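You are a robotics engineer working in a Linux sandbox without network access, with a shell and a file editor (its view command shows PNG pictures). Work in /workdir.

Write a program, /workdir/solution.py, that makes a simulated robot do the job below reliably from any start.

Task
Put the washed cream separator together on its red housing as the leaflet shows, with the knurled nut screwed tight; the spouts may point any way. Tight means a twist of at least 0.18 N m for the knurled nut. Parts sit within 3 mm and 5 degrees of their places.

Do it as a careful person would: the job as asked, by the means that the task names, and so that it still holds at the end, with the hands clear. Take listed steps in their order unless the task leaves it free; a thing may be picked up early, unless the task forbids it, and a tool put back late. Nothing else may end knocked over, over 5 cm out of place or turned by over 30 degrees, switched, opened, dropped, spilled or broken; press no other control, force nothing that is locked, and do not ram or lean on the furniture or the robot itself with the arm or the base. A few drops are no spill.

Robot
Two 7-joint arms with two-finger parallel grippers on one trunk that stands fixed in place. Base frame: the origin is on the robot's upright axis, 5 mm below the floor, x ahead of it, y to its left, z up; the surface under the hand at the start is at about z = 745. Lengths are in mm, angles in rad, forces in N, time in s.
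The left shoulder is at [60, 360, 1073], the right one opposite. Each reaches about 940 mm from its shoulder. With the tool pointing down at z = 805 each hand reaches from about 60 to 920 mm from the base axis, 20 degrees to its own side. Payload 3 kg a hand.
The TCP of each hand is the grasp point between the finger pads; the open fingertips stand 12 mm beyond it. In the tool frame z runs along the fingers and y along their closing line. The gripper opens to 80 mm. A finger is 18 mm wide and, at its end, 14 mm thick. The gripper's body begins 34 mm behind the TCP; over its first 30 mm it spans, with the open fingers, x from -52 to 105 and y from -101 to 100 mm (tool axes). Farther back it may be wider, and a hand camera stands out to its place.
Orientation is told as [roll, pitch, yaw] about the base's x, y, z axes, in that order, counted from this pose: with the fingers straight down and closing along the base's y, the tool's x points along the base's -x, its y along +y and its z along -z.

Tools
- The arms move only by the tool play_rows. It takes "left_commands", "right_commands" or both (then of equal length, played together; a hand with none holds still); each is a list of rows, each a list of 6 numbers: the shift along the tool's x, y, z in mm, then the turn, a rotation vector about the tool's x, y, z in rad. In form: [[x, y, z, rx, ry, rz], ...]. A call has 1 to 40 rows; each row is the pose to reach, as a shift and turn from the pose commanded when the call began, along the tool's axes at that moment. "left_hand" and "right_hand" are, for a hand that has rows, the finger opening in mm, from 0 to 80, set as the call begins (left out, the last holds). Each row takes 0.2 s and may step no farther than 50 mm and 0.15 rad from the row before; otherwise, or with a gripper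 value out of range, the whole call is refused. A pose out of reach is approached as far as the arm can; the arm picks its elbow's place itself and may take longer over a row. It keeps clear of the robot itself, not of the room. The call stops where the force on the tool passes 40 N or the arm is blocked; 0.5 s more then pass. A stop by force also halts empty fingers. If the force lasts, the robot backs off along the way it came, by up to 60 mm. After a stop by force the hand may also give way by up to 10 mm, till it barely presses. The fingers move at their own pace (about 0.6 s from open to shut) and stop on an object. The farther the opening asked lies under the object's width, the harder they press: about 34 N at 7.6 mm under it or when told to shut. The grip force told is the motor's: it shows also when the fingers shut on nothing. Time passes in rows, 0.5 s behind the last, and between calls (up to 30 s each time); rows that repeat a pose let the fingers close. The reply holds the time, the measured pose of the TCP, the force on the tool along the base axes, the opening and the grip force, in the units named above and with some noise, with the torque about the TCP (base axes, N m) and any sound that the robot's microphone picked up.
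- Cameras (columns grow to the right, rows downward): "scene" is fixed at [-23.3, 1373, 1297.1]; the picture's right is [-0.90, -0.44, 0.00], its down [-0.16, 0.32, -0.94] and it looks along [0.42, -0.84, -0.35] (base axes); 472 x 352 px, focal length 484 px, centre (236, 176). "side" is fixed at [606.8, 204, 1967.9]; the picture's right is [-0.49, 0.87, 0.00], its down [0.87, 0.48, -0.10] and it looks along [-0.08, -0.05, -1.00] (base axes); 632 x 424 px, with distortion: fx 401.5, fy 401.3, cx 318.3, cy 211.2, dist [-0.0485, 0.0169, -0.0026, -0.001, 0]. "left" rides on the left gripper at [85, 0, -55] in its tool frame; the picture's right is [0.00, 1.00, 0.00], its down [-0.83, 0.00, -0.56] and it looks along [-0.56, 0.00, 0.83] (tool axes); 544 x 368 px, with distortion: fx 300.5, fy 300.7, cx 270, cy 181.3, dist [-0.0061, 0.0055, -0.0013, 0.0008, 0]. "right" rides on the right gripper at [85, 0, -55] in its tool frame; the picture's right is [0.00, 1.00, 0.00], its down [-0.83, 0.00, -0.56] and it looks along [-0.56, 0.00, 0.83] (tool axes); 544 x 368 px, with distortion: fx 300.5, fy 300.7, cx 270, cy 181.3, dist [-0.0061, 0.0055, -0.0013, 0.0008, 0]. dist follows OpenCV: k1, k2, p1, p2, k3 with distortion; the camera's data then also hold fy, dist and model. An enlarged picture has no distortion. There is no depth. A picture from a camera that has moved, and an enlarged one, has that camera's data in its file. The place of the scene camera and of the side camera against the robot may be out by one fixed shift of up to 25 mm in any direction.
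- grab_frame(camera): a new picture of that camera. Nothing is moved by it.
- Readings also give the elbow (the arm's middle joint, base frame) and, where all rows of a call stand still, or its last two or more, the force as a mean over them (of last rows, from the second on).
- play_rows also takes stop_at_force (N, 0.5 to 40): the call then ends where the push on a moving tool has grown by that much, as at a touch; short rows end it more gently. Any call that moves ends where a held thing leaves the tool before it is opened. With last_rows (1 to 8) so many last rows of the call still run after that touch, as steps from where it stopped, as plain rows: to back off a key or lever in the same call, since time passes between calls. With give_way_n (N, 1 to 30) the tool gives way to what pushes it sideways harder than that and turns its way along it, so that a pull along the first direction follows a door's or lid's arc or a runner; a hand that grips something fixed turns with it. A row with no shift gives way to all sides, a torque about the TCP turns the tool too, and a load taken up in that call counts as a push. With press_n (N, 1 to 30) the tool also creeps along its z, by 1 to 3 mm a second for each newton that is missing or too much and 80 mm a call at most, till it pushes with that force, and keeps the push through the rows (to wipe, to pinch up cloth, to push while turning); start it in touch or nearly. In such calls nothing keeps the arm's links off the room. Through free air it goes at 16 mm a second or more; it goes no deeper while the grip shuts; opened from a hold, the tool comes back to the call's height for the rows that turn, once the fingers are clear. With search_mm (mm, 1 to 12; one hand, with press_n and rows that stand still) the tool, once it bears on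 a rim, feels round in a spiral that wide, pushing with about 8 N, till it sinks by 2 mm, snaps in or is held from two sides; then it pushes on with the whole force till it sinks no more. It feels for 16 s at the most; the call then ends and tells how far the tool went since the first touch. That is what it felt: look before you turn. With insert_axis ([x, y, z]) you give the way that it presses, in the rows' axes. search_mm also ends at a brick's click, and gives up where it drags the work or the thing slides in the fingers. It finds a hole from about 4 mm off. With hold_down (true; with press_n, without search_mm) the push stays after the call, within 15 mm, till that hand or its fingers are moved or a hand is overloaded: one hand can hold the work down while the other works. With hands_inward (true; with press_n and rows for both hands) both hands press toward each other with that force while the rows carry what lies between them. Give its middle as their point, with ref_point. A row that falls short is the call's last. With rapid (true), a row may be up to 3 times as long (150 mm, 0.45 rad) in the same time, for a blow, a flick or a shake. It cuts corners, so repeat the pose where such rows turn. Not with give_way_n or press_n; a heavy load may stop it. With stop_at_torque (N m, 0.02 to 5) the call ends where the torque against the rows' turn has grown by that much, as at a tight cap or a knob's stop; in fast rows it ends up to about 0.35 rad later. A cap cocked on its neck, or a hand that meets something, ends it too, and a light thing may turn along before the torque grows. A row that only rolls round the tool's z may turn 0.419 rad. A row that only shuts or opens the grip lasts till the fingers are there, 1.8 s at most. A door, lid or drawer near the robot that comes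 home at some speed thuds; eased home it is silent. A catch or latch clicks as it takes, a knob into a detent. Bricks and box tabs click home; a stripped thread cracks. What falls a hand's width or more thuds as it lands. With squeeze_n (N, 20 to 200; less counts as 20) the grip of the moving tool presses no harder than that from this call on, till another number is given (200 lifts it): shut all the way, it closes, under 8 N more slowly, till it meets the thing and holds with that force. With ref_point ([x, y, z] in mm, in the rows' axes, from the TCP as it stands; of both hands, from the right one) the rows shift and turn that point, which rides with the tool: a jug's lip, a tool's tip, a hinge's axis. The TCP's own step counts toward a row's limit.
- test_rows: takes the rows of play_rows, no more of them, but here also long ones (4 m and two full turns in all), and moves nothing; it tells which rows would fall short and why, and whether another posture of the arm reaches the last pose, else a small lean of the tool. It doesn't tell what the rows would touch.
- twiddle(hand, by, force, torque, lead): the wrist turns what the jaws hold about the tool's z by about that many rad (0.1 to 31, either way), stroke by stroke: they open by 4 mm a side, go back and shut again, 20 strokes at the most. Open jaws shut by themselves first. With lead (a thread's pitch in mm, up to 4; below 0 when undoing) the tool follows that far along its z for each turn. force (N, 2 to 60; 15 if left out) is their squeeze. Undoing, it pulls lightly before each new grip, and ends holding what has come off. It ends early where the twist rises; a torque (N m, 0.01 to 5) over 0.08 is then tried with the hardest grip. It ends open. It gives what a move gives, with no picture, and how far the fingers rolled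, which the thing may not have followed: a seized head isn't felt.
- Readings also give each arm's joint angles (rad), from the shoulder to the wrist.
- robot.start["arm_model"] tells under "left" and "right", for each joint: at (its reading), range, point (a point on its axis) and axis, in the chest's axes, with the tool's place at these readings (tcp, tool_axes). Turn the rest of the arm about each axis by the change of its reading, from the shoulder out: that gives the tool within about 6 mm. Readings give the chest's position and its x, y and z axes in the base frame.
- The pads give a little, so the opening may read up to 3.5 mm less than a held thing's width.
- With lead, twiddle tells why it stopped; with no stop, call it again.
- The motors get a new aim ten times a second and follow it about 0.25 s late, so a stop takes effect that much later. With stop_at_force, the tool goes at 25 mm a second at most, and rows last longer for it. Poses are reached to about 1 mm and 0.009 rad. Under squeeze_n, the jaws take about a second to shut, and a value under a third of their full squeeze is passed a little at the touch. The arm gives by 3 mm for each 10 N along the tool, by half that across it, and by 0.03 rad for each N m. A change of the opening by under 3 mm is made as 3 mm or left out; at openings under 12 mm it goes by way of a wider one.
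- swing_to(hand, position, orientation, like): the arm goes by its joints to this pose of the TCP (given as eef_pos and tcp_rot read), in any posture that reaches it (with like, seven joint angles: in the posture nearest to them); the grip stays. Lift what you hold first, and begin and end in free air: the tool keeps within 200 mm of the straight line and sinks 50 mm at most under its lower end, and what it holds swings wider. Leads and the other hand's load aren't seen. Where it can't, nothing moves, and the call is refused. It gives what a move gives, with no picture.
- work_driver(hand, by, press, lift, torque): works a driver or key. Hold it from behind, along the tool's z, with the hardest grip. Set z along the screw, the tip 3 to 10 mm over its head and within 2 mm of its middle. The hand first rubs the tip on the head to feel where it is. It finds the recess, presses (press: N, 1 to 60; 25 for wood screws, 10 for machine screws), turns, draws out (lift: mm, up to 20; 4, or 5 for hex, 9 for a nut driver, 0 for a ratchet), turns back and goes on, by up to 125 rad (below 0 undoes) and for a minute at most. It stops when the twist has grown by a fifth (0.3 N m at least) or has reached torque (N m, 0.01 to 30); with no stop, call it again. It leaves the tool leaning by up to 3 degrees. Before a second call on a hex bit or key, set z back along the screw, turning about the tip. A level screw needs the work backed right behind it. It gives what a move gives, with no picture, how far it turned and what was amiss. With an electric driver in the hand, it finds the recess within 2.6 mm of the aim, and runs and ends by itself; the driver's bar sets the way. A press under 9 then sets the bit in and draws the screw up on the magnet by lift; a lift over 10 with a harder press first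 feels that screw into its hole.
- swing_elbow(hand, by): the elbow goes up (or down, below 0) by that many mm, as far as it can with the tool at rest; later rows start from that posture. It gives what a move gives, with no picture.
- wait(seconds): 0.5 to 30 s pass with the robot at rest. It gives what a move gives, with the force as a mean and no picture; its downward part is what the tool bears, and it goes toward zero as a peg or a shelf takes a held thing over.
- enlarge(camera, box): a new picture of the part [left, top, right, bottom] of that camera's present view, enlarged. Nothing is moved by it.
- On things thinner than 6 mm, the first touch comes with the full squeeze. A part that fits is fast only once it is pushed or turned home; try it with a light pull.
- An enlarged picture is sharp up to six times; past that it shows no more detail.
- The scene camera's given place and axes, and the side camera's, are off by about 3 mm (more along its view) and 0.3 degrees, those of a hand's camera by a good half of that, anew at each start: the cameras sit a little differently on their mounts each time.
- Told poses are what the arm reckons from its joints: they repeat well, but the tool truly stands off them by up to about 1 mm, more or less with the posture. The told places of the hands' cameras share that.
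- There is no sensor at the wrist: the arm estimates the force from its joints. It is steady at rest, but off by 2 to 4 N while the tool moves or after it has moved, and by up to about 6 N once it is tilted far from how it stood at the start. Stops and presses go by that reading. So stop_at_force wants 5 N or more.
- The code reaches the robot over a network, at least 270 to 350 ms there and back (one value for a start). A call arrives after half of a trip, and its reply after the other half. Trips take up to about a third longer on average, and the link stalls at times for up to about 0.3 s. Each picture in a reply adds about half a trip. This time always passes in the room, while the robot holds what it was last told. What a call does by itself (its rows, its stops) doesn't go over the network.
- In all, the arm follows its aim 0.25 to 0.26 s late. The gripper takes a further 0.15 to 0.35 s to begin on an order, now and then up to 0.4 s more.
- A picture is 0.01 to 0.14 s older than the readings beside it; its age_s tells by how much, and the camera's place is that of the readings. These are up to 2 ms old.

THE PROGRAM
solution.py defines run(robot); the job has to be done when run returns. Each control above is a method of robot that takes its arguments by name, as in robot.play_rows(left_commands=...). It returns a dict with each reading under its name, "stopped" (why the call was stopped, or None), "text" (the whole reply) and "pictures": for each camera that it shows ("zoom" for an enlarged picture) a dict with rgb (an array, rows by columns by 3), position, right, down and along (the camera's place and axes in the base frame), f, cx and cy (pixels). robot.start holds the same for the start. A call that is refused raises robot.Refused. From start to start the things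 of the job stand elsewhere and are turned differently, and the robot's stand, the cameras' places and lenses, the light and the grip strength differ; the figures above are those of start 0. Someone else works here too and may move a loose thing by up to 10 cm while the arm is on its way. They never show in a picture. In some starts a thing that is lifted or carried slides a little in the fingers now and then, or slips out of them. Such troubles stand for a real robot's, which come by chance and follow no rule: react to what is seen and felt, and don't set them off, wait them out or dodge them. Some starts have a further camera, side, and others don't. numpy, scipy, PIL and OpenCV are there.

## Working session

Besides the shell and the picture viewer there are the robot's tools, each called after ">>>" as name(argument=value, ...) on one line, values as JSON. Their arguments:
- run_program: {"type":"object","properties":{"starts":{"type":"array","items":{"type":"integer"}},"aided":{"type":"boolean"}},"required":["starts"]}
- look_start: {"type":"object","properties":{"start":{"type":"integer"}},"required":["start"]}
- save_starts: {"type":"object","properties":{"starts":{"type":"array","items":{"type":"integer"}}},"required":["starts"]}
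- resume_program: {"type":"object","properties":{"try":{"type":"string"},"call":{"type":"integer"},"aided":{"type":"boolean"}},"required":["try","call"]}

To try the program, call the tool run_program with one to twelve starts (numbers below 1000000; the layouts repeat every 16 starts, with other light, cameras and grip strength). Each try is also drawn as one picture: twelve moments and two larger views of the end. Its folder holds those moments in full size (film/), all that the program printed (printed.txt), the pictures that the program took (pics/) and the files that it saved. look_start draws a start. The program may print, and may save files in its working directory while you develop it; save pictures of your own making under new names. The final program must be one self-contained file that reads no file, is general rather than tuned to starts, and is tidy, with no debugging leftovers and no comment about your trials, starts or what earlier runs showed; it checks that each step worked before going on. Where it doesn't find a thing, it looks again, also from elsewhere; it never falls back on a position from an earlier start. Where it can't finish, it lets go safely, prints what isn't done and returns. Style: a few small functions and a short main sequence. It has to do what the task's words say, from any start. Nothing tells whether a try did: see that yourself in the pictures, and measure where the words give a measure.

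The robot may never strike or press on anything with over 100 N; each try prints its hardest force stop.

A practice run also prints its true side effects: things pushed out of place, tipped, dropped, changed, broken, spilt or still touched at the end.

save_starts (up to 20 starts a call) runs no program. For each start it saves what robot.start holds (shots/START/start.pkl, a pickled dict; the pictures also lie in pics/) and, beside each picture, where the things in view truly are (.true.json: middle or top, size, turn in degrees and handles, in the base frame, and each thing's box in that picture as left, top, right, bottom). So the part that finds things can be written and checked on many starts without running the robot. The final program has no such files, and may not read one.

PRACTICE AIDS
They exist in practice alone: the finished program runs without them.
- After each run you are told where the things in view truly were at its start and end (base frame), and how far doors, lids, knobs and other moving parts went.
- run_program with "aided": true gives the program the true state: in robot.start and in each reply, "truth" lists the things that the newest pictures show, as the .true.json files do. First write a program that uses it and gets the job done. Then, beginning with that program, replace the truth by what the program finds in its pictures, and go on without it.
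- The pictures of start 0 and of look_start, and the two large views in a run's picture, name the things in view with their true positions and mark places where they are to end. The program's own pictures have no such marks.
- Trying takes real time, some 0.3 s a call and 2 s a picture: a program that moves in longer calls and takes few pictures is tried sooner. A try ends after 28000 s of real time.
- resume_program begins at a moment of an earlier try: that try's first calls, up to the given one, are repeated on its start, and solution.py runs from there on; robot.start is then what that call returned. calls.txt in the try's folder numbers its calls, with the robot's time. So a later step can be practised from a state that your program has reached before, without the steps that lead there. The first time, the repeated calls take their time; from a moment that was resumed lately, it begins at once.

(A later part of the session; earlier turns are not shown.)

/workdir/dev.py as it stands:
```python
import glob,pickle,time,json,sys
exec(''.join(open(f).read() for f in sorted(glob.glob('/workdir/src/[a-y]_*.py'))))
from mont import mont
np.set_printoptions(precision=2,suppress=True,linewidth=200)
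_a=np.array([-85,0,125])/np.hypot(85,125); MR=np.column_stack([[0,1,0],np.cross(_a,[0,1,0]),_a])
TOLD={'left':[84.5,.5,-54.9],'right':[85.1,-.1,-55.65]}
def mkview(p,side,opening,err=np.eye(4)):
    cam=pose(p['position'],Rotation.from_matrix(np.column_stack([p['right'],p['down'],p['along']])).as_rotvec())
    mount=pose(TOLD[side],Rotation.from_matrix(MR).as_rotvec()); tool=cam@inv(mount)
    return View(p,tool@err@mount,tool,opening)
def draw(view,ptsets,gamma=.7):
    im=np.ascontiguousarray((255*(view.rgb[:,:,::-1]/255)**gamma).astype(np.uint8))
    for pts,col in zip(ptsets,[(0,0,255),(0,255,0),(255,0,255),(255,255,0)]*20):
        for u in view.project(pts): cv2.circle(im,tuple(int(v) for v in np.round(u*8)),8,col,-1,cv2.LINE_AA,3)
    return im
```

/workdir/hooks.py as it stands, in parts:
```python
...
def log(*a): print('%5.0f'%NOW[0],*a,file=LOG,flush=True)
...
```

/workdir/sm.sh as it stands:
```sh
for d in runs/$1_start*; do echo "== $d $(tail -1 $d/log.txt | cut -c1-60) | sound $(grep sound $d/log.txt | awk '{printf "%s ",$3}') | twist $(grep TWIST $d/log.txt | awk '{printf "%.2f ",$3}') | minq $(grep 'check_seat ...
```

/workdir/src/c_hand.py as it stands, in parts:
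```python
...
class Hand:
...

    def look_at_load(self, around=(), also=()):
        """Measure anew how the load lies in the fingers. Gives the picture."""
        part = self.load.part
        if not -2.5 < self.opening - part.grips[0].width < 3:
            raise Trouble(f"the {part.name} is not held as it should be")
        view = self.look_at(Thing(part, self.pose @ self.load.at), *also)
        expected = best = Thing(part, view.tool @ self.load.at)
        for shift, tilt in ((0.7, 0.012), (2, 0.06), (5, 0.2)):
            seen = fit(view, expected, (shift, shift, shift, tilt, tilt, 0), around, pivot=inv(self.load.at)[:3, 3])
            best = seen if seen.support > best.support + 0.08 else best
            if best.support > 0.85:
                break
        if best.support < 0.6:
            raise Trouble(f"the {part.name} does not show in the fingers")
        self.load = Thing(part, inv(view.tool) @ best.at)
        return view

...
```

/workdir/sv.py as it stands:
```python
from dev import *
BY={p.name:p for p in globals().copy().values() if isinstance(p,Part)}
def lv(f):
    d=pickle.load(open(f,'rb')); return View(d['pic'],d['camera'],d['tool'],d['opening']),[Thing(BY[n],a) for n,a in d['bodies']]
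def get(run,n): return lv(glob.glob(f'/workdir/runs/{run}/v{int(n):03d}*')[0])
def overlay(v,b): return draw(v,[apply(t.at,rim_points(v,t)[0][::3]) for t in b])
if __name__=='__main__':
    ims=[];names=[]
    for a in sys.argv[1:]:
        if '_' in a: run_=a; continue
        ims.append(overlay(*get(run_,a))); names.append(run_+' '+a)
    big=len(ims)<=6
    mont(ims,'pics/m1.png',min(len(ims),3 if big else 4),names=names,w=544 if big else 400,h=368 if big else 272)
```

>>> run_program(starts=[3,4,5,7,8,9,10,11,12,13,14,15])

```text
start 3: the program ran to its end; ended at 927 s after 518 calls; force stops 0; side effects: none; picture: runs/020_start3/film.png
truly, at the start (base frame, mm): bowl base middle [567.0, -136.0, 774.0], turned 31.0 degrees; rubber ring middle [828.0, -7.0, 746.0], turned -67.0 degrees; cone disc middle [582.0, -300.0, 741.0], turned -2.0 degrees; cone disc middle [477.0, -238.0, 741.0], turned 27.0 degrees; cone disc middle [495.0, -459.0, 741.0], turned -164.0 degrees; cone disc middle [484.0, -623.0, 741.0], turned -79.0 degrees; necked disc middle [682.0, -293.0, 748.0], turned -164.0 degrees; bowl hood middle [605.0, 297.0, 763.0], turned -81.0 degrees; skim milk spout middle [788.0, -402.0, 750.0], turned -96.0 degrees; cream spout middle [668.0, -458.0, 754.0], turned 86.0 degrees; float chamber middle [565.0, 29.0, 753.0], turned -176.0 degrees; float middle [633.0, 174.0, 746.0], turned -76.0 degrees; milk tank middle [869.0, 254.0, 790.0], turned -64.0 degrees; knurled nut middle [564.0, -554.0, 737.0], turned 160.0 degrees
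truly, at the end (base frame, mm): bowl base middle [716.0, -114.0, 867.0], turned -57.0 degrees; rubber ring middle [716.0, -115.0, 833.0], turned -175.0 degrees; cone disc middle [716.0, -114.0, 849.0], turned -74.0 degrees; cone disc middle [716.0, -115.0, 843.0], turned -53.0 degrees; necked disc middle [716.0, -114.0, 874.0], turned 115.0 degrees; bowl hood middle [716.0, -114.0, 866.0], turned 168.0 degrees; skim milk spout middle [717.0, -158.0, 858.0], turned -90.0 degrees; cream spout middle [737.0, -76.0, 892.0], turned 63.0 degrees; float chamber middle [717.0, -115.0, 929.0], turned -164.0 degrees; float middle [716.0, -113.0, 932.0], turned -98.0 degrees; milk tank middle [717.0, -115.0, 1002.0], turned -76.0 degrees; knurled nut middle [716.0, -114.0, 903.0], turned 95.0 degrees
The separator is put together.

start 4: the program ran to its end; ended at 827 s after 464 calls; force stops 3, the hardest at 66 N; side effects: none; picture: runs/020_start4/film.png
truly, at the start (base frame, mm): bowl base middle [306.0, 76.0, 793.0], turned -177.0 degrees; rubber ring middle [604.0, 181.0, 764.0], turned -86.0 degrees; cone disc middle [430.0, -114.0, 759.0], turned 138.0 degrees; cone disc middle [332.0, -140.0, 759.0], turned 21.0 degrees; cone disc middle [375.0, -241.0, 759.0], turned -114.0 degrees; cone disc middle [316.0, -384.0, 759.0], turned 146.0 degrees; necked disc middle [435.0, 160.0, 766.0], turned -99.0 degrees; bowl hood middle [477.0, 539.0, 781.0], turned -139.0 degrees; skim milk spout middle [651.0, -149.0, 768.0], turned 1.0 degrees; cream spout middle [544.0, -447.0, 772.0], turned -98.0 degrees; float chamber middle [455.0, 269.0, 771.0], turned -101.0 degrees; float middle [345.0, 365.0, 764.0], turned -91.0 degrees; milk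 tank middle [714.0, 408.0, 809.0], turned -32.0 degrees; knurled nut middle [419.0, 96.0, 756.0], turned -180.0 degrees; leaflet middle [898.0, -225.0, 882.0], turned -103.0 degrees; ring rest middle [604.0, 181.0, 756.0], turned 4.0 degrees
truly, at the end (base frame, mm): 
cone disc: stopped in row 6 (right hand): the held thing left the tool; the commanded pose is now the measured one
cone disc: stopped in row 13 (right hand): the force on the tool passed its limit at 66 N (the readings are from after the stop); the commanded pose is now the measured one
cone disc: stopped in row 13 (right hand): the force on the tool passed its limit at 63 N (the readings are from after the stop); the commanded pose is now the measured one
cone disc: stopped in row 13 (right hand): the force on the tool passed its limit at 45 N (the readings are from after the stop); the commanded pose is now the measured one
cone disc: stopped in row 3 (right hand): the held thing left the tool; the commanded pose is now the measured one
cone disc: not found: cone disc
cone disc: not found: cone disc
cone disc: not found: cone disc
cone disc: not found: cone disc
cone disc: not found: cone disc
Stopped: the cone disc could not be put in its place. Not done: cone disc, necked disc, bowl hood, knurled nut, skim milk spout, cream spout, float chamber, float, milk tank

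start 5: the program ran to its end; ended at 927 s after 534 calls; force stops 1, the hardest at 40 N; side effects: none; picture: runs/020_start5/film.png
truly, at the start (base frame, mm): bowl base middle [400.0, -1.0, 783.0], turned 157.0 degrees; rubber ring middle [691.0, 128.0, 754.0], turned -52.0 degrees; cone disc middle [533.0, 152.0, 749.0], turned -26.0 degrees; cone disc middle [365.0, -204.0, 749.0], turned 107.0 degrees; cone disc middle [492.0, -322.0, 749.0], turned -138.0 degrees; cone disc middle [386.0, -341.0, 749.0], turned -132.0 degrees; necked disc middle [518.0, -210.0, 756.0], turned -57.0 degrees; bowl hood middle [371.0, 474.0, 771.0], turned 180.0 degrees; skim milk spout middle [641.0, -246.0, 758.0], turned -91.0 degrees; cream spout middle [643.0, -461.0, 762.0], turned 19.0 degrees; float chamber middle [417.0, 129.0, 761.0], turned -83.0 degrees; float middle [360.0, 267.0, 754.0], turned 13.0 degrees; milk tank middle [551.0, 398.0, 799.0], turned -173.0 degrees; knurled nut middle [447.0, -555.0, 746.0], turned -109.0 degrees; ring rest middle [691.0, 128.0, 746.0], turned 38.0 degrees
truly, at the end (base frame, mm): bowl base middle [571.0, -20.0, 876.0], turned 62.0 degrees; rubber ring middle [571.0, -20.0, 841.0], turned 167.0 degrees; cone disc middle [571.0, -19.0, 851.0], turned -121.0 degrees; cone disc middle [571.0, -19.0, 857.0], turned 31.0 degrees; cone disc middle [571.0, -19.0, 863.0], turned 169.0 degrees; cone disc middle [570.0, -19.0, 869.0], turned 176.0 degrees; necked disc middle [570.0, -20.0, 882.0], turned -124.0 degrees; skim milk spout middle [573.0, -64.0, 866.0], turned -87.0 degrees; cream spout middle [599.0, 13.0, 900.0], turned 50.0 degrees; float chamber middle [572.0, -20.0, 937.0], turned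 -101.0 degrees; float middle [572.0, -20.0, 940.0], turned -6.0 degrees; milk tank middle [572.0, -20.0, 1011.0], turned 133.0 degrees; knurled nut middle [571.0, -20.0, 911.0], turned -137.0 degrees
cone disc: stopped in row 13 (right hand): the force on the tool passed its limit at 40 N (the readings are from after the stop); the commanded pose is now the measured one
The separator is put together.

start 7: the program ran to its end; ended at 757 s after 444 calls; force stops 2, the hardest at 81 N; side effects: none; picture: runs/020_start7/film.png
truly, at the start (base frame, mm): bowl base middle [531.0, -69.0, 780.0], turned -127.0 degrees; rubber ring middle [855.0, 23.0, 751.0], turned -124.0 degrees; cone disc middle [543.0, -175.0, 746.0], turned -82.0 degrees; cone disc middle [629.0, -246.0, 746.0], turned -61.0 degrees; cone disc middle [678.0, -351.0, 746.0], turned 164.0 degrees; cone disc middle [478.0, -429.0, 746.0], turned -9.0 degrees; necked disc middle [508.0, 37.0, 753.0], turned 177.0 degrees; bowl hood middle [546.0, 364.0, 768.0], turned -78.0 degrees; skim milk spout middle [830.0, -253.0, 755.0], turned -93.0 degrees; cream spout middle [727.0, -527.0, 759.0], turned -67.0 degrees; float chamber middle [649.0, 136.0, 758.0], turned -88.0 degrees; float middle [527.0, 263.0, 751.0], turned 89.0 degrees; milk tank middle [820.0, 368.0, 796.0], turned 42.0 degrees; knurled nut middle [720.0, -237.0, 743.0], turned -26.0 degrees
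truly, at the end (base frame, mm): bowl base middle [509.0, -301.0, 780.0], turned -148.0 degrees; rubber ring middle [509.0, -300.0, 745.0], turned -161.0 degrees; cone disc middle [509.0, -300.0, 756.0], turned -89.0 degrees; cone disc middle [509.0, -300.0, 768.0], turned -6.0 degrees; cone disc middle [509.0, -300.0, 762.0], turned -142.0 degrees; cone disc middle [711.0, -58.0, 831.0], turned 27.0 degrees; necked disc middle [508.0, 37.0, 753.0], turned 177.0 degrees; bowl hood middle [546.0, 364.0, 768.0], turned -78.0 degrees; skim milk spout middle [830.0, -253.0, 755.0], turned -93.0 degrees; cream spout middle [727.0, -527.0, 759.0], turned -67.0 degrees; float chamber middle [649.0, 136.0, 758.0], turned -88.0 degrees; float middle [527.0, 263.0, 751.0], turned 89.0 degrees; milk tank middle [820.0, 368.0, 796.0], turned 42.0 degrees; knurled nut middle [720.0, -237.0, 743.0], turned -26.0 degrees
rubber ring: the fingers met something on the way to the rubber ring
cone disc: the cone disc is not held as it should be
cone disc: stopped in row 1 (right hand): the force on the tool passed its limit at 40 N (the readings are from after the stop); the commanded pose is now the measured one
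cone disc: it does not show on its seat
cone disc: not found: cone disc
cone disc: the cone disc is not held as it should be
cone disc: not found: cone disc
cone disc: not found: cone disc
cone disc: not found: cone disc
Stopped: the cone disc could not be put in its place. Not done: cone disc, cone disc, necked disc, bowl hood, knurled nut, skim milk spout, cream spout, float chamber, float, milk tank

start 8: the program ran to its end; ended at 1268 s after 756 calls; force stops 1, the hardest at 40 N; side effects: sep chamber on the floor; picture: runs/020_start8/film.png
truly, at the start (base frame, mm): bowl base middle [579.0, 104.0, 792.0], turned 9.0 degrees; rubber ring middle [828.0, 237.0, 763.0], turned -103.0 degrees; cone disc middle [537.0, -24.0, 758.0], turned 154.0 degrees; cone disc middle [507.0, -128.0, 758.0], turned -34.0 degrees; cone disc middle [560.0, -232.0, 758.0], turned -75.0 degrees; cone disc middle [568.0, -364.0, 758.0], turned 51.0 degrees; necked disc middle [626.0, 13.0, 765.0], turned -108.0 degrees; bowl hood middle [504.0, 553.0, 780.0], turned -6.0 degrees; skim milk spout middle [825.0, -39.0, 767.0], turned 15.0 degrees; cream spout middle [762.0, -259.0, 771.0], turned 78.0 degrees; float chamber middle [566.0, 295.0, 770.0], turned -97.0 degrees; float middle [519.0, 439.0, 763.0], turned -31.0 degrees; milk tank middle [806.0, 511.0, 808.0], turned 14.0 degrees; knurled nut middle [635.0, -135.0, 755.0], turned -87.0 degrees
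truly, at the end (base frame, mm): bowl base middle [719.0, 104.0, 885.0], turned 155.0 degrees; rubber ring middle [719.0, 104.0, 850.0], turned 6.0 degrees; cone disc middle [720.0, 104.0, 860.0], turned -47.0 degrees; cone disc middle [719.0, 104.0, 866.0], turned 134.0 degrees; cone disc middle [720.0, 104.0, 872.0], turned 88.0 degrees; cone disc middle [720.0, 104.0, 878.0], turned -146.0 degrees; necked disc middle [720.0, 104.0, 891.0], turned 2.0 degrees; bowl hood middle [720.0, 104.0, 883.0], turned 90.0 degrees; skim milk spout middle [755.0, 129.0, 877.0], turned 39.0 degrees; cream spout middle [716.0, 227.0, 796.0], turned 22.0 degrees; float chamber middle [1084.0, 826.0, 30.0], turned -58.0 degrees; float middle [659.0, 341.0, 764.0], turned 176.0 degrees; milk tank middle [806.0, 511.0, 808.0], turned 14.0 degrees; knurled nut middle [719.0, 104.0, 920.0], turned 50.0 degrees
cone disc: the cone disc is no longer where it was
cone disc: stopped in row 11 (right hand): the force on the tool passed its limit at 40 N (the readings are from after the stop); the commanded pose is now the measured one
float: it does not show on its seat
float: not found: float
float: not found: float
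float: not found: float
float: not found: float
float: not found: float
float: not found: float
float: not found: float
Stopped: the float could not be put in its place. Not done: float, milk tank

start 9: the program ran to its end; ended at 912 s after 527 calls; force stops 0; side effects: none; picture: runs/020_start9/film.png
truly, at the start (base frame, mm): bowl base middle [540.0, 42.0, 790.0], turned 59.0 degrees; rubber ring middle [822.0, 66.0, 761.0], turned -80.0 degrees; cone disc middle [559.0, -182.0, 757.0], turned 167.0 degrees; cone disc middle [586.0, -90.0, 757.0], turned -20.0 degrees; cone disc middle [459.0, -241.0, 757.0], turned -38.0 degrees; cone disc middle [466.0, -492.0, 757.0], turned 57.0 degrees; necked disc middle [793.0, -91.0, 764.0], turned -58.0 degrees; bowl hood middle [615.0, 463.0, 778.0], turned -161.0 degrees; skim milk spout middle [742.0, -252.0, 766.0], turned -97.0 degrees; cream spout middle [625.0, -346.0, 770.0], turned 83.0 degrees; float chamber middle [584.0, 177.0, 769.0], turned -93.0 degrees; float middle [557.0, 305.0, 762.0], turned 80.0 degrees; milk tank middle [821.0, 413.0, 806.0], turned 6.0 degrees; knurled nut middle [529.0, -324.0, 753.0], turned 19.0 degrees; ring rest middle [822.0, 66.0, 753.0], turned 10.0 degrees
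truly, at the end (base frame, mm): bowl base middle [691.0, -5.0, 883.0], turned -34.0 degrees; rubber ring middle [691.0, -5.0, 848.0], turned 146.0 degrees; cone disc middle [691.0, -5.0, 871.0], turned 80.0 degrees; cone disc middle [692.0, -5.0, 859.0], turned -128.0 degrees; cone disc middle [691.0, -5.0, 865.0], turned -122.0 degrees; necked disc middle [691.0, -5.0, 890.0], turned 128.0 degrees; bowl hood middle [692.0, -5.0, 882.0], turned 68.0 degrees; skim milk spout middle [710.0, -45.0, 874.0], turned -65.0 degrees; cream spout middle [723.0, 25.0, 908.0], turned 44.0 degrees; float chamber middle [692.0, -5.0, 945.0], turned -119.0 degrees; float middle [692.0, -4.0, 948.0], turned 56.0 degrees; milk tank middle [692.0, -4.0, 1018.0], turned -27.0 degrees; knurled nut middle [691.0, -5.0, 919.0], turned -65.0 degrees
bowl hood: the bowl hood is no longer where it was
The separator is put together.

start 10: the program ran to its end; ended at 1270 s after 717 calls; force stops 0; side effects: none; picture: runs/020_start10/film.png
truly, at the start (base frame, mm): bowl base middle [534.0, -18.0, 791.0], turned 111.0 degrees; rubber ring middle [824.0, 100.0, 762.0], turned -63.0 degrees; cone disc middle [697.0, 110.0, 758.0], turned -58.0 degrees; cone disc middle [551.0, -159.0, 758.0], turned 119.0 degrees; cone disc middle [531.0, -349.0, 758.0], turned -66.0 degrees; cone disc middle [553.0, -528.0, 758.0], turned 109.0 degrees; necked disc middle [641.0, -272.0, 765.0], turned 140.0 degrees; bowl hood middle [652.0, 439.0, 780.0], turned -103.0 degrees; skim milk spout middle [789.0, -266.0, 767.0], turned -81.0 degrees; cream spout middle [757.0, -546.0, 771.0], turned -112.0 degrees; float chamber middle [563.0, 110.0, 770.0], turned -91.0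 degrees; float middle [621.0, 253.0, 763.0], turned -163.0 degrees; milk tank middle [894.0, 345.0, 807.0], turned -168.0 degrees; knurled nut middle [641.0, -156.0, 754.0], turned -164.0 degrees
truly, at the end (base frame, mm): bowl base middle [714.0, -59.0, 884.0], turned 4.0 degrees; rubber ring middle [714.0, -58.0, 849.0], turned 157.0 degrees; cone disc middle [714.0, -58.0, 860.0], turned -151.0 degrees; cone disc middle [713.0, -59.0, 872.0], turned 25.0 degrees; cone disc middle [713.0, -59.0, 866.0], turned -140.0 degrees; cone disc middle [713.0, -59.0, 878.0], turned 60.0 degrees; necked disc middle [713.0, -59.0, 891.0], turned 61.0 degrees; bowl hood middle [713.0, -58.0, 883.0], turned 118.0 degrees; skim milk spout middle [749.0, -86.0, 875.0], turned -38.0 degrees; cream spout middle [712.0, -103.0, 909.0], turned -93.0 degrees; float chamber middle [714.0, -60.0, 946.0], turned -83.0 degrees; float middle [713.0, -60.0, 949.0], turned 176.0 degrees; milk tank middle [894.0, 345.0, 807.0], turned -168.0 degrees; knurled nut middle [714.0, -59.0, 920.0], turned 91.0 degrees
bowl base: stopped in row 4 (right hand): the held thing left the tool; the commanded pose is now the measured one
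cone disc: stopped in row 7 (right hand): the held thing left the tool; the commanded pose is now the measured one
bowl hood: the fingers met something on the way to the bowl hood
bowl hood: the fingers met something on the way to the bowl hood
bowl hood: the fingers met something on the way to the bowl hood
bowl hood: the fingers met something on the way to the bowl hood
bowl hood: the fingers met something on the way to the bowl hood
bowl hood: the fingers met something on the way to the bowl hood
cream spout: stopped in row 6 (right hand): the held thing left the tool; the commanded pose is now the measured one
milk tank: the fingers met something on the way to the milk tank
milk tank: the fingers met something on the way to the milk tank
milk tank: the fingers met something on the way to the milk tank
milk tank: the fingers met something on the way to the milk tank
milk tank: the fingers met something on the way to the milk tank
milk tank: the fingers met something on the way to the milk tank
milk tank: the fingers met something on the way to the milk tank
milk tank: the fingers met something on the way to the milk tank
Stopped: the milk tank could not be put in its place. Not done: milk tank

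start 11: the program ran to its end; ended at 887 s after 501 calls; force stops 0; side effects: sep nut on the floor; picture: runs/020_start11/film.png
truly, at the start (base frame, mm): bowl base middle [558.0, 50.0, 784.0], turned -82.0 degrees; rubber ring middle [848.0, 176.0, 755.0], turned -115.0 degrees; cone disc middle [585.0, -102.0, 750.0], turned -119.0 degrees; cone disc middle [590.0, -189.0, 750.0], turned -81.0 degrees; cone disc middle [607.0, -281.0, 750.0], turned 92.0 degrees; cone disc middle [639.0, -441.0, 750.0], turned -100.0 degrees; necked disc middle [687.0, -112.0, 757.0], turned -138.0 degrees; bowl hood middle [589.0, 475.0, 772.0], turned -44.0 degrees; skim milk spout middle [843.0, -171.0, 759.0], turned -92.0 degrees; cream spout middle [813.0, -426.0, 763.0], turned 166.0 degrees; float chamber middle [670.0, 229.0, 762.0], turned -41.0 degrees; float middle [531.0, 224.0, 755.0], turned -145.0 degrees; milk tank middle [815.0, 500.0, 800.0], turned 155.0 degrees; knurled nut middle [715.0, -229.0, 747.0], turned -133.0 degrees
truly, at the end (base frame, mm): bowl base middle [755.0, 38.0, 877.0], turned -88.0 degrees; rubber ring middle [755.0, 38.0, 842.0], turned -148.0 degrees; cone disc middle [755.0, 38.0, 852.0], turned -98.0 degrees; cone disc middle [755.0, 37.0, 864.0], turned -60.0 degrees; cone disc middle [755.0, 38.0, 858.0], turned 114.0 degrees; cone disc middle [755.0, 38.0, 870.0], turned -68.0 degrees; necked disc middle [755.0, 38.0, 883.0], turned -130.0 degrees; bowl hood middle [754.0, 38.0, 875.0], turned -81.0 degrees; skim milk spout middle [843.0, -171.0, 759.0], turned -92.0 degrees; cream spout middle [813.0, -426.0, 763.0], turned 166.0 degrees; float chamber middle [670.0, 229.0, 762.0], turned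 -41.0 degrees; float middle [531.0, 224.0, 755.0], turned -145.0 degrees; milk tank middle [815.0, 500.0, 800.0], turned 155.0 degrees; knurled nut middle [992.0, -790.0, 17.0], turned 163.0 degrees
bowl base: the bowl base is no longer where it was
knurled nut: stopped in row 12 (right hand): the held thing left the tool; the commanded pose is now the measured one
knurled nut: not found: knurled nut
knurled nut: not found: knurled nut
knurled nut: not found: knurled nut
knurled nut: not found: knurled nut
knurled nut: not found: knurled nut
knurled nut: not found: knurled nut
knurled nut: not found: knurled nut
Stopped: the knurled nut could not be put in its place. Not done: knurled nut, skim milk spout, cream spout, float chamber, float, milk tank

start 12: the program ran to its end; ended at 989 s after 557 calls; force stops 0; side effects: none; picture: runs/020_start12/film.png
truly, at the start (base frame, mm): bowl base middle [604.0, -1.0, 783.0], turned -164.0 degrees; rubber ring middle [819.0, 109.0, 754.0], turned -107.0 degrees; cone disc middle [556.0, -173.0, 750.0], turned 96.0 degrees; cone disc middle [593.0, -286.0, 750.0], turned 95.0 degrees; cone disc middle [586.0, -478.0, 750.0], turned -61.0 degrees; cone disc middle [609.0, -362.0, 750.0], turned -84.0 degrees; necked disc middle [703.0, -223.0, 757.0], turned 7.0 degrees; bowl hood middle [518.0, 404.0, 772.0], turned 81.0 degrees; skim milk spout middle [876.0, -137.0, 759.0], turned 100.0 degrees; cream spout middle [761.0, -410.0, 763.0], turned 103.0 degrees; float chamber middle [559.0, 128.0, 762.0], turned 6.0 degrees; float middle [550.0, 301.0, 755.0], turned 151.0 degrees; milk tank middle [773.0, 365.0, 799.0], turned -77.0 degrees; knurled nut middle [885.0, -324.0, 746.0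], turned 85.0 degrees; ring rest middle [819.0, 109.0, 746.0], turned -17.0 degrees
truly, at the end (base frame, mm): bowl base middle [746.0, -14.0, 876.0], turned 75.0 degrees; rubber ring middle [747.0, -14.0, 841.0], turned 96.0 degrees; cone disc middle [746.0, -13.0, 852.0], turned -15.0 degrees; cone disc middle [746.0, -14.0, 858.0], turned -4.0 degrees; cone disc middle [746.0, -14.0, 870.0], turned -138.0 degrees; cone disc middle [746.0, -14.0, 864.0], turned -174.0 degrees; necked disc middle [746.0, -14.0, 883.0], turned -94.0 degrees; bowl hood middle [746.0, -14.0, 875.0], turned -69.0 degrees; skim milk spout middle [712.0, 13.0, 867.0], turned 144.0 degrees; cream spout middle [705.0, -24.0, 901.0], turned -165.0 degrees; float chamber middle [747.0, -13.0, 938.0], turned 17.0 degrees; float middle [746.0, -14.0, 941.0], turned 130.0 degrees; milk tank middle [747.0, -13.0, 1011.0], turned -93.0 degrees; knurled nut middle [746.0, -14.0, 912.0], turned -36.0 degrees
bowl base: the bowl base is no longer where it was
The separator is put together.

start 13: the program ran to its end; ended at 964 s after 555 calls; force stops 3, the hardest at 60 N; side effects: none; picture: runs/020_start13/film.png
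truly, at the start (base frame, mm): bowl base middle [386.0, 10.0, 782.0], turned 9.0 degrees; rubber ring middle [695.0, 125.0, 754.0], turned -86.0 degrees; cone disc middle [347.0, -158.0, 749.0], turned 18.0 degrees; cone disc middle [362.0, -255.0, 749.0], turned 104.0 degrees; cone disc middle [387.0, -350.0, 749.0], turned -95.0 degrees; cone disc middle [356.0, -427.0, 749.0], turned -96.0 degrees; necked disc middle [457.0, -175.0, 756.0], turned 10.0 degrees; bowl hood middle [472.0, 483.0, 771.0], turned -102.0 degrees; skim milk spout middle [644.0, -266.0, 758.0], turned -91.0 degrees; cream spout middle [502.0, -336.0, 762.0], turned 91.0 degrees; float chamber middle [397.0, 185.0, 761.0], turned 114.0 degrees; float middle [478.0, 386.0, 754.0], turned 0.0 degrees; milk tank middle [680.0, 341.0, 798.0], turned 81.0 degrees; knurled nut middle [611.0, -110.0, 745.0], turned 51.0 degrees; ring rest middle [695.0, 125.0, 745.0], turned 4.0 degrees
truly, at the end (base frame, mm): bowl base middle [531.0, -9.0, 875.0], turned -141.0 degrees; rubber ring middle [531.0, -9.0, 841.0], turned 88.0 degrees; cone disc middle [530.0, -9.0, 857.0], turned -132.0 degrees; cone disc middle [531.0, -9.0, 851.0], turned -32.0 degrees; cone disc middle [530.0, -9.0, 863.0], turned 142.0 degrees; necked disc middle [530.0, -9.0, 882.0], turned -132.0 degrees; bowl hood middle [531.0, -9.0, 874.0], turned 45.0 degrees; skim milk spout middle [548.0, -50.0, 866.0], turned -68.0 degrees; cream spout middle [488.0, -4.0, 900.0], turned 173.0 degrees; float chamber middle [531.0, -10.0, 937.0], turned 90.0 degrees; float middle [531.0, -11.0, 940.0], turned -42.0 degrees; milk tank middle [531.0, -11.0, 1010.0], turned 44.0 degrees; knurled nut middle [531.0, -9.0, 911.0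], turned 179.0 degrees
cone disc: stopped in row 12 (right hand): the force on the tool passed its limit at 40 N (the readings are from after the stop); the commanded pose is now the measured one
cone disc: stopped in row 10 (right hand): the force on the tool passed its limit at 60 N (the readings are from after the stop); the commanded pose is now the measured one
cone disc: stopped in row 12 (right hand): the force on the tool passed its limit at 40 N (the readings are from after the stop); the commanded pose is now the measured one
The separator is put together.

start 14: the program ran to its end; ended at 919 s after 519 calls; force stops 0; side effects: none; picture: runs/020_start14/film.png
truly, at the start (base frame, mm): bowl base middle [380.0, -204.0, 788.0], turned 90.0 degrees; rubber ring middle [721.0, -52.0, 759.0], turned -72.0 degrees; cone disc middle [493.0, -334.0, 755.0], turned -26.0 degrees; cone disc middle [478.0, -712.0, 755.0], turned 66.0 degrees; cone disc middle [388.0, -528.0, 755.0], turned 94.0 degrees; cone disc middle [437.0, -615.0, 755.0], turned 138.0 degrees; necked disc middle [632.0, -111.0, 762.0], turned 5.0 degrees; bowl hood middle [344.0, 172.0, 777.0], turned -40.0 degrees; skim milk spout middle [642.0, -389.0, 764.0], turned -83.0 degrees; cream spout middle [550.0, -507.0, 768.0], turned 97.0 degrees; float chamber middle [360.0, -38.0, 767.0], turned -81.0 degrees; float middle [292.0, 353.0, 760.0], turned 73.0 degrees; milk tank middle [610.0, 220.0, 804.0], turned -16.0 degrees; knurled nut middle [720.0, -196.0, 751.0], turned 178.0 degrees; ring rest middle [721.0, -52.0, 751.0], turned 18.0 degrees
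truly, at the end (base frame, mm): bowl base middle [536.0, -161.0, 881.0], turned -58.0 degrees; rubber ring middle [536.0, -161.0, 846.0], turned 137.0 degrees; cone disc middle [536.0, -161.0, 857.0], turned 175.0 degrees; cone disc middle [536.0, -160.0, 863.0], turned -6.0 degrees; necked disc middle [536.0, -161.0, 888.0], turned -53.0 degrees; bowl hood middle [536.0, -161.0, 880.0], turned 157.0 degrees; skim milk spout middle [565.0, -193.0, 872.0], turned -48.0 degrees; cream spout middle [498.0, -184.0, 906.0], turned -148.0 degrees; float chamber middle [536.0, -161.0, 943.0], turned -77.0 degrees; float middle [535.0, -162.0, 946.0], turned 28.0 degrees; milk tank middle [536.0, -161.0, 1016.0], turned -51.0 degrees; knurled nut middle [536.0, -161.0, 917.0], turned 21.0 degrees
bowl base: the bowl base is no longer where it was
The separator is put together.

start 15: the program ran to its end; ended at 946 s after 539 calls; force stops 0; side effects: none; picture: runs/020_start15/film.png
truly, at the start (base frame, mm): bowl base middle [570.0, 71.0, 774.0], turned 137.0 degrees; rubber ring middle [875.0, 243.0, 745.0], turned -94.0 degrees; cone disc middle [607.0, -68.0, 740.0], turned 139.0 degrees; cone disc middle [588.0, -183.0, 740.0], turned -74.0 degrees; cone disc middle [670.0, -310.0, 740.0], turned -72.0 degrees; cone disc middle [644.0, -443.0, 740.0], turned -167.0 degrees; necked disc middle [687.0, -156.0, 747.0], turned -123.0 degrees; bowl hood middle [541.0, 356.0, 762.0], turned 123.0 degrees; skim milk spout middle [875.0, -192.0, 749.0], turned -84.0 degrees; cream spout middle [782.0, -310.0, 753.0], turned 96.0 degrees; float chamber middle [707.0, 176.0, 752.0], turned 128.0 degrees; float middle [534.0, 470.0, 745.0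], turned 8.0 degrees; milk tank middle [775.0, 455.0, 790.0], turned -128.0 degrees; knurled nut middle [781.0, -176.0, 737.0], turned -84.0 degrees
truly, at the end (base frame, mm): bowl base middle [770.0, 38.0, 867.0], turned -78.0 degrees; rubber ring middle [770.0, 37.0, 832.0], turned 51.0 degrees; cone disc middle [770.0, 37.0, 842.0], turned -68.0 degrees; cone disc middle [770.0, 37.0, 848.0], turned 89.0 degrees; cone disc middle [770.0, 37.0, 854.0], turned 89.0 degrees; necked disc middle [770.0, 37.0, 873.0], turned 35.0 degrees; bowl hood middle [771.0, 37.0, 865.0], turned -123.0 degrees; skim milk spout middle [804.0, 9.0, 857.0], turned -40.0 degrees; cream spout middle [809.0, 57.0, 891.0], turned 28.0 degrees; float chamber middle [769.0, 37.0, 928.0], turned 118.0 degrees; float middle [770.0, 39.0, 931.0], turned -30.0 degrees; milk tank middle [769.0, 37.0, 1002.0], turned -174.0 degrees; knurled nut middle [770.0, 38.0, 903.0], turned 26.0 degrees
cream spout: stopped in row 7 (right hand): the held thing left the tool; the commanded pose is now the measured one
The separator is put together.
```

```bash
cd /workdir; sh sm.sh 020 | sed 's/stopped in //; s/the force on the tool passed its limit at//'
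```

```text
== runs/020_start10  1264 PRINT Stopped: the milk tank could not be put in its p | sound 1.9 0.8 1.2 1.1 1.1  | twist 0.35  | minq 0.80 0.84 0.84 
 84 TROUBLE right row 4 (right hand): the held thing left the tool [533.2 -18.2 923.9] goal [533.8 -18. 944. ] [-0.3 -1. -0.6] 0.0 [ 0.3 0.3 0.3 2.1 -0.1 0.8 0.1]
 364 TROUBLE right row 7 (right hand): the held thing left the tool [ 628.3 -309.6 975. ] goal [714.2 -58.5 974.8] [-1.3 -1. 1.2] 0.0 [ 0. 0.2 0. 2.1 -0. 0.9 0.1]
 908 TROUBLE right row 6 (right hand): the held thing left the tool [ 727.9 -212.2 987.3] goal [690. -6.9 986.9] [-0.6 -0.1 -1.3] 0.0 [ 0.2 0.5 0.1 1.6 -0. 1.1 -0. ]
== runs/020_start11   881 PRINT Stopped: the knurled nut could not be put in its | sound 1.1 1.9 1.0 1.9  | twist  | minq 0.75 0.77 0.80 
 454 RELAY right [559.7 47.9] cost 0.35
 488 TROUBLE right row 12 (right hand): the held thing left the tool [559.1 47.8 866.4] goal [558.6 47. 784.6] [-0.3 1. 2.4] 11.8 [ 0.6 0.6 0. 1.8 -0. 0.8 0. ]
== runs/020_start12   984 PRINT The separator is put together. | sound 0.9 0.9 0.8 0.7  | twist 0.33  | minq 0.81 0.82 0.84 
 448 RELAY right [ 580. -219.2] cost 4.92
== runs/020_start13   959 PRINT The separator is put together. | sound 0.7 0.7 0.7 2.0  | twist 0.33  | minq 0.83 0.84 0.84 
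 293 TROUBLE right row 12 (right hand):  40 N [ 355.7 -428.2 772.6] goal [ 356.2 -428.5 770.1] [1.2 0.1 0.2] 15.8 [-0.2 0.2 -0. 2.9 0. 0.1 -0. ]
 315 TROUBLE right row 10 (right hand):  60 N [ 356.2 -427.6 772. ] goal [ 356.7 -427.7 770.1] [-0.9 -0.9 0.5] 16.0 [-0.2 0.2 -0. 2.9 0.1 0.1 -0. ]
 339 TROUBLE right row 12 (right hand):  40 N [ 356.3 -428. 772. ] goal [ 356.2 -427.9 769.8] [-0.2 -0.5 0.3] 15.7 [-0.1 0.2 -0.1 2.9 0.1 0.1 -0.1]
== runs/020_start14   913 PRINT The separator is put together. | sound 0.9 1.3 1.1 1.2  | twist 0.36  | minq 0.81 0.82 0.82 
== runs/020_start15   940 PRINT The separator is put together. | sound 1.7 1.7 2.0 1.8  | twist 0.37  | minq 0.78 0.85 0.85 
 420 RELAY right [570.2 68.8] cost 1.28
 745 TROUBLE right row 7 (right hand): the held thing left the tool [ 800.9 -299.5 971.6] goal [ 800.3 -299.6 971. ] [-1.5 0.5 -0.4] 0.0 [ 0.1 0.7 -0.1 1.3 0.1 1.2 0.3]
== runs/020_start3   921 PRINT The separator is put together. | sound 0.9 1.0 0.9 1.3  | twist 0.34  | minq 0.82 0.82 0.84 
== runs/020_start4   821 PRINT Stopped: the cone disc could not be put in its p | sound 0.9 1.0 0.8 0.6 1.6  | twist  | minq 0.77 0.81 0.83 
 257 TROUBLE right row 6 (right hand): the held thing left the tool [ 430. -113.8 792.7] goal [ 430.5 -113.4 797.8] [-0.4 -0.2 -0.7] 0.0 [ 0.3 0.3 0.2 2.6 -0.3 0.3 0.2]
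 282 TROUBLE right row 13 (right hand):  66 N [ 317. -383.3 781.7] goal [ 318. -384.2 779. ] [-0.3 1.2 -0.7] 15.9 [-1.8 -0.3 2.1 2.9 1.2 0.3 -0.8]
 353 TROUBLE right row 13 (right hand):  63 N [ 317.3 -384.1 781.8] goal [ 318.1 -383.4 778.6] [-1.1 -0.7 -0.9] 15.9 [-1.8 -0.3 2.1 2.9 1.2 0.3 -0.8]
 378 TROUBLE right row 13 (right hand):  45 N [ 317.2 -384.8 782. ] goal [ 317.5 -384.9 779.7] [ 0.1 2.3 -1. ] 15.7 [-1.8 -0.3 2.1 2.9 1.2 0.4 -0.8]
 417 TROUBLE right row 3 (right hand): the held thing left the tool [ 363.5 -297.6 976.5] goal [533.1 25.2 977.3] [-0.6 -0.2 -0.6] 0.0 [-0.8 -0.9 1. 2.8 0.8 1.2 -0.5]
== runs/020_start5   922 PRINT The separator is put together. | sound 0.6 0.9 1.0 1.2  | twist 0.32  | minq 0.84 0.84 0.85 
 218 TROUBLE right row 13 (right hand):  40 N [ 386.4 -341.3 771.7] goal [ 386.4 -341.3 768.3] [ 2.2 -0.4 -0.4] 16.0 [ 0.1 0.2 0. 2.9 0. 0. -0. ]
== runs/020_start7   752 PRINT Stopped: the cone disc could not be put in its p | sound 0.7 0.8 0.8 0.9 3.0  | twist  | minq 0.00 0.00 0.16 
 304 TROUBLE right row 13 (right hand):  81 N [ 509.6 -300.5 816.9] goal [ 511.1 -300.3 794.7] [ 0.1 0.4 -0.1] 14.5 [ 0.1 0.3 0. 2.5 -0. 0.3 -0.1]
 335 TROUBLE right row 1 (right hand):  40 N [ 478.4 -428.4 768.7] goal [ 478.5 -428.4 770.3] [-0.2 -0.4 0.6] 16.0 [-0.1 0.4 -0.1 2.6 0.1 0.2 -0.1]
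== runs/020_start8  1263 PRINT Stopped: the float could not be put in its place | sound 0.9 0.7 1.9 1.6  | twist 0.43  | minq 0.10 0.25 0.27 
 318 TROUBLE right row 11 (right hand):  40 N [ 606.3 -298.7 781.3] goal [ 605.9 -298.8 778.7] [-1.1 -0.7 1.4] 16.1 [ 0.1 0.5 0. 2.3 -0. 0.3 0. ]
== runs/020_start9   907 PRINT The separator is put together. | sound 0.8 0.6 1.0 0.6  | twist 0.33  | minq 0.81 0.82 0.84 
```

```bash
cd /workdir; cat > lg.sh <<'EOF'
# run t0 t1
awk -v a=$2 -v b=$3 '$1>=a && $1<=b' runs/$1/log.txt | sed 's/look_at_load//; s/; the commanded pose is now the measured one//; s/(the readings are from after the stop)//; s/  */ /g; s/\[ /[/g' | cut -c1-${4:-150}
EOF
grep -n "PLAN\|SEAT" runs/020_start8/log.txt | tail -8 | cut -c1-150; awk '/PLAN float \[/,/SEAT float False/' runs/020_start8/log.txt | sed 's/look_at_load//; s/  */ /g' | cut -c1-130 | head -22
```

```text
198:  752 SEAT skim milk spout True cpu 56
199:  752 PLAN cream spout [ 753.8 -303.6] ('right', 'cost 0.60', 'rolls 0.17 0.96', 'lean 0.00')
212:  799 SEAT cream spout True cpu 58
213:  799 PLAN float chamber [565.3 294.1] ('left', 'cost 0.19', 'rolls 0.14 -0.08', 'lean 0.00')
226:  855 SEAT float chamber True cpu 63
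227:  855 PLAN float [518.1 438.5] ('left', 'cost 0.14', 'rolls 0.00 0.00', 'lean 0.00')
240:  896 SEAT float False cpu 66
247:  910 SEAT float False cpu 69
 855 PLAN float [518.1 438.5] ('left', 'cost 0.14', 'rolls 0.00 0.00', 'lean 0.00')
 861 v102 approach<take float [518.7 437.8 748. ] tilt 0.0 d [ 0.6 -0.7 0. ] q 0.98 op 25.7
 867 feel left 0.6 [-0.1 -0.4 0.4] [-0.5 -1.9 0.4]
 876 feel left 0.9 [-0.3 -0.8 -0.1] [-1.5 -1.9 -0.3]
 876 v103 <take float [518.6 437.1 768. ] tilt 1.1 d [-0. -0.5 -0.2] q 0.97 op 12.5
 882 v104 <line_up float [717.8 103.2 986.5] tilt 0.6 d [ 0.3 -0.2 -0.3] q 0.90 op 12.5
 882 v104 follow_rim<line_up float chamber [718.5 103.5 923. ] tilt 0.0 d [ 0.2 -0.2 0. ] q 0.92 op 12.5
 890 feel left 2.1 [-0.5 -0.2 2. ] [ 0. -0.5 1.7]
 890 v105 <lower_on_seat float [717.2 103.2 934.1] tilt 1.1 d [-0.9 0.4 0.6] q 0.81 op 12.5
 890 v105 <lower_on_seat float [717.1 103.3 934.1] tilt 1.3 d [-1.1 0.5 0.6] q 0.84 op 12.5
 890 v105 <lower_on_seat float [717.1 103.3 934.1] tilt 1.3 d [-1.1 0.5 0.6] q 0.85 op 12.5
 896 v106 check_seat<bring float [724.6 100.6 933.9] tilt 1.2 d [ 6.1 -2.9 0.8] q 0.10 op 26.0
 896 v106 check_seat<bring float [722.4 104.7 957.8] tilt 9.3 d [ 3.9 1.3 18.7] q 0.27 op 26.0
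 896 SEAT float False cpu 66
```

```bash
cd /workdir; sh lg.sh 020_start10 1035 1075 120| head -12; sh lg.sh 020_start7 284 345 130 | grep -v "scan<"; python sv.py 020_start8 104 105 106 107
```

```text
 1039 feel left 3.0 [-1.7 -2.4 -0.9] [2.3 3.2 1.4]
 1039 v120 <take float [620.2 252.1 767.6] tilt 1.0 d [-0.5 -0.6 -0.3] q 0.95 op 12.4
 1046 v121 <line_up float [713.3 -61. 987.1] tilt 0.3 d [0. -0. -0.] q 0.92 op 12.4
 1046 v121 follow_rim<line_up float chamber [714.7 -58.7 923.8] tilt 0.0 d [0.2 0.4 0. ] q 0.95 op 12.4
 1054 feel left 2.2 [-1.1 -1.3 1.3] [0.9 0.5 5. ]
 1054 v122 <lower_on_seat float [713.4 -58.9 934.2] tilt 0.9 d [-0.5 0.4 0.3] q 0.95 op 12.4
 1058 v123 check_seat<bring float [713.2 -60. 933.9] tilt 0.5 d [-1.5 -1.3 0.1] q 0.95 op 26.5
 1058 SEAT float True cpu 73
 1058 PLAN milk tank [893.8 344. ] ('left', 'cost 0.58', 'rolls 0.65 0.37', 'lean 0.24')
 1062 v124 follow_rim<measure_stack float chamber [713.9 -59.4 923.8] tilt 0.0 d [-0.9 -0.7 0. ] q 0.97 op 79.9
 1068 v125 approach<take milk tank [892.8 344.7 748. ] tilt 0.0 d [-1. 0.8 1.1] q 0.94 op 35.9
 287 feel left 0.5 [0.2 0.4 0.3] [-0.4 -0.3 -0.5]
 287 v46 <take cone disc [629.4 -243.6 756.6] tilt 0.5 d [-0.5 0.2 -0.6] q 0.99 op 27.7
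 292 v47 <line_up cone disc [709.6 -55.6 935.3] tilt 0.5 d [-0.1 -0.1 0. ] q 0.92 op 27.7
 292 v47 follow_rim<line_up housing [709.9 -56.4 736.6] tilt 0.0 d [0.1 -0.1 0. ] q 0.98 op 27.7
 302 feel left 27.5 [-0.6 0.7 27.5] touch [-0.7 -1.1 1. ]
 302 PRINT cone disc: the cone disc is not held as it should be
 304 TROUBLE right stopped in row 13 (right hand): the force on the tool passed its limit at 81 N [509.6 -300.5 816.9] goal [511.1
 309 feel left 52.3 [-0.2 -0.3 52.3] touch [-0.1 0.1 -2.1]
 317 v48 follow_rim<measure_stack housing [709.8 -56.2 736.6] tilt 0.0 d [-0.1 0.2 0. ] q 1.00 op 80.0
 317 v49 check_seat<look_again cone disc [705.9 -51.4 852.7] tilt 0.9 d [-3.9 4.8 2.1] q 0.16 op 80.0
 317 v49 check_seat<look_again cone disc [707.7 -51.7 846.4] tilt 16.6 d [-2.1 4.5 -10.2] q 0.18 op 80.0
 317 SEAT cone disc False cpu 43
 322 SCAN [610. -56.5] 9 cpu 44
 322 PLAN cone disc [478.7 -427.9] ('right', 'cost 0.15', 'rolls 0.00 0.00', 'lean 0.00')
 329 v50 approach<take cone disc [478.5 -428.4 736.3] tilt 0.0 d [-0.2 -0.6 2.5] q 0.99 op 42.0
 335 TROUBLE right stopped in row 1 (right hand): the force on the tool passed its limit at 40 N [478.4 -428.4 768.7] goal [478.5 
 335 PRINT cone disc: stopped in row 1 (right hand): the force on the tool passed its limit at 40 N 
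 340 SCAN [378.4 -428.4] 9 cpu 48
 340 PLAN cone disc [478.9 -428.1] ('right', 'cost 0.15', 'rolls 0.00 0.00', 'lean 0.00')
```

View /workdir/pics/m1.png

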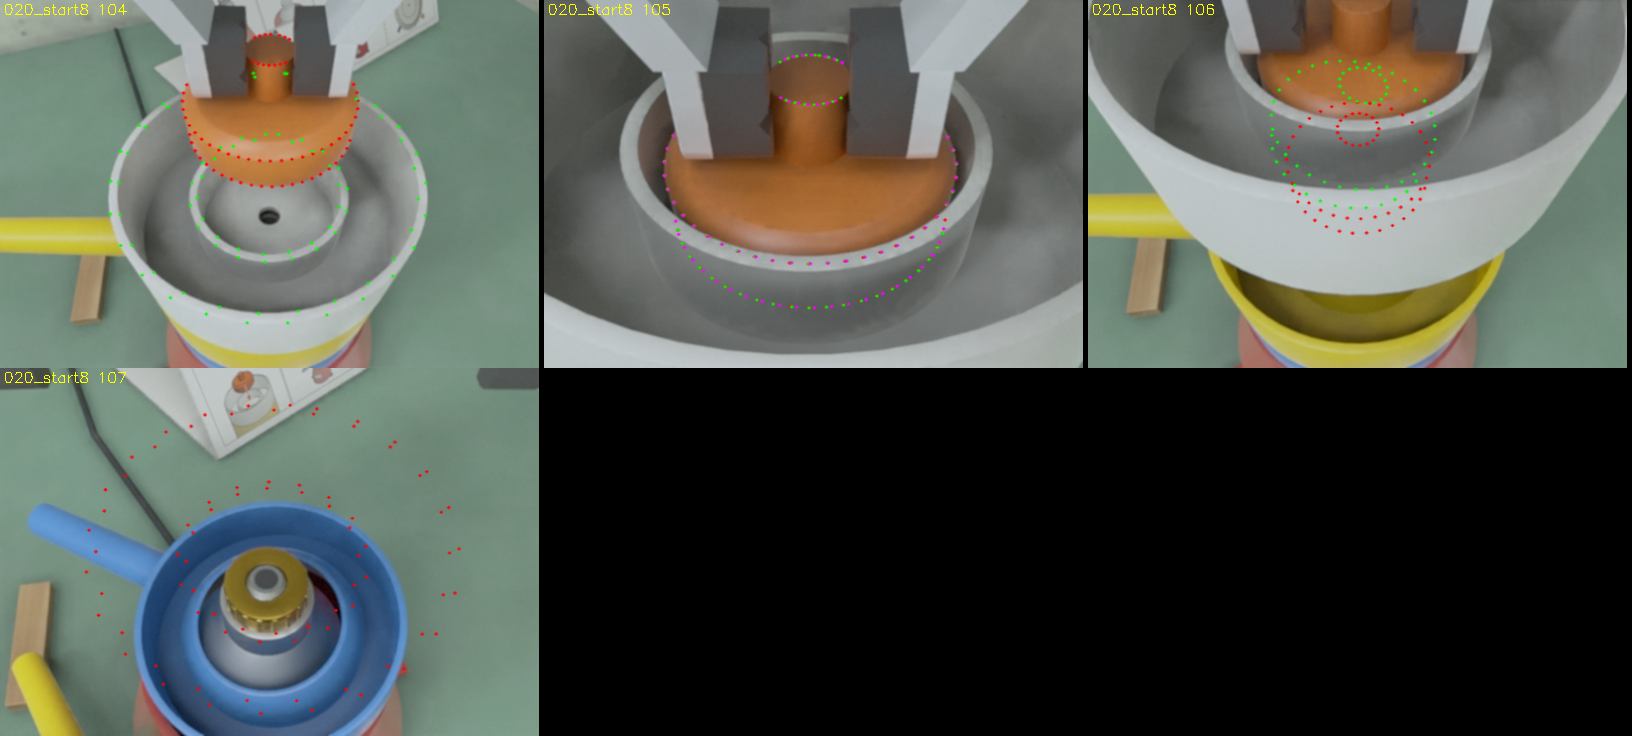

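```bash
cd /workdir; sh lg.sh 020_start10 1069 1085 120| grep -v "scan<" | head -4; grep -B1 -m2 "way to the bowl hood" runs/020_start10/log.txt | cut -c1-120; sh lg.sh 020_start11 470 520 130 | grep -v "scan<"; grep -n " 48[0-9]\.\| 49[0-9]\." runs/020_start11/calls.txt | cut -c1-150 | head; ls runs/020_start4/film runs/020_start4/pics | head -30 | tr '\n' ' '; grep -n " 41[5-9]\.\| 42[0-9]\." runs/020_start4/calls.txt | cut -c1-100
```

```text
 1077 feel left 3.7 [-0.6 -2.2 -3. ] [2. 1.5 2. ]
 1077 PRINT milk tank: the fingers met something on the way to the milk tank
 1082 SCAN [722.8 422.5] 1 cpu 74
 1082 PLAN milk tank [892.9 343.8] ('left', 'cost 0.58', 'rolls 0.65 0.37', 'lean 0.24')
  478   feel left 3.7 [-1.1 -2.8 -2.2]  [-0.9  0.1  2.2]
  478 PRINT bowl hood: the fingers met something on the way to the bowl hood
--
  498   feel left 3.2 [-0.7 -2.5 -1.8]  [0.6 0.6 3.4]
  498 PRINT bowl hood: the fingers met something on the way to the bowl hood
 471 v64 approach<take knurled nut [716. -229.1 740.1] tilt 0.0 d [-0.2 -0.3 0.2] q 0.99 op 46.5
 477 feel left 0.6 [0.5 0.3 -0.1] [2.1 -2.9 1.9]
 485 feel left 0.7 [0.3 -0.3 0.6] [0.5 0.3 0. ]
 485 v65 <take knurled nut [716.7 -229.5 760. ] tilt 0.4 d [1.2 0.3 -0.5] q 1.00 op 31.6
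 488 TROUBLE right stopped in row 12 (right hand): the held thing left the tool [559.1 47.8 866.4] goal [558.6 47. 784.6] [-0.3 1.
 488 PRINT knurled nut: stopped in row 12 (right hand): the held thing left the tool
 510 SCAN [459.1 47.8] 5 cpu 56
 516 SCAN (400, 380) 5 cpu 57
 520 SCAN (640, 250) 5 cpu 57
254:254 480.6 s play_rows
255:255 482.6 s play_rows
256:256 485.4 s play_rows
257:257 485.8 s enlarge
258:258 488.5 s play_rows
259:259 491.7 s play_rows
260:260 494.3 s play_rows
261:261 497.9 s play_rows
runs/020_start4/film: 00_0s.png 01_36s.png 02_71s.png 03_94s.png 04_137s.png 05_196s.png 06_278s.png 07_386s.png 08_530s.png 09_622s.png 10_731s.png 11_827s.png  runs/020_start4/pics: 000_left.json 000_left.png 000_right.json 000_right.png 000_scene.json 000_scene.png 000_side.json 000_side.png 005_zoom.json 005_zoom.png 010_zoom.json 010_zoom.png 013_zoom.json 013_zoom.png 014_zoom.json 234:234 417.1 s play_rows
235:235 418.6 s play_rows
236:236 420.4 s play_rows
237:237 422.2 s play_rows
238:238 423.3 s play_rows
239:239 425.1 s play_rows
240:240 425.5 s enlarge
241:241 427.1 s enlarge
242:242 429.6 s enlarge
```

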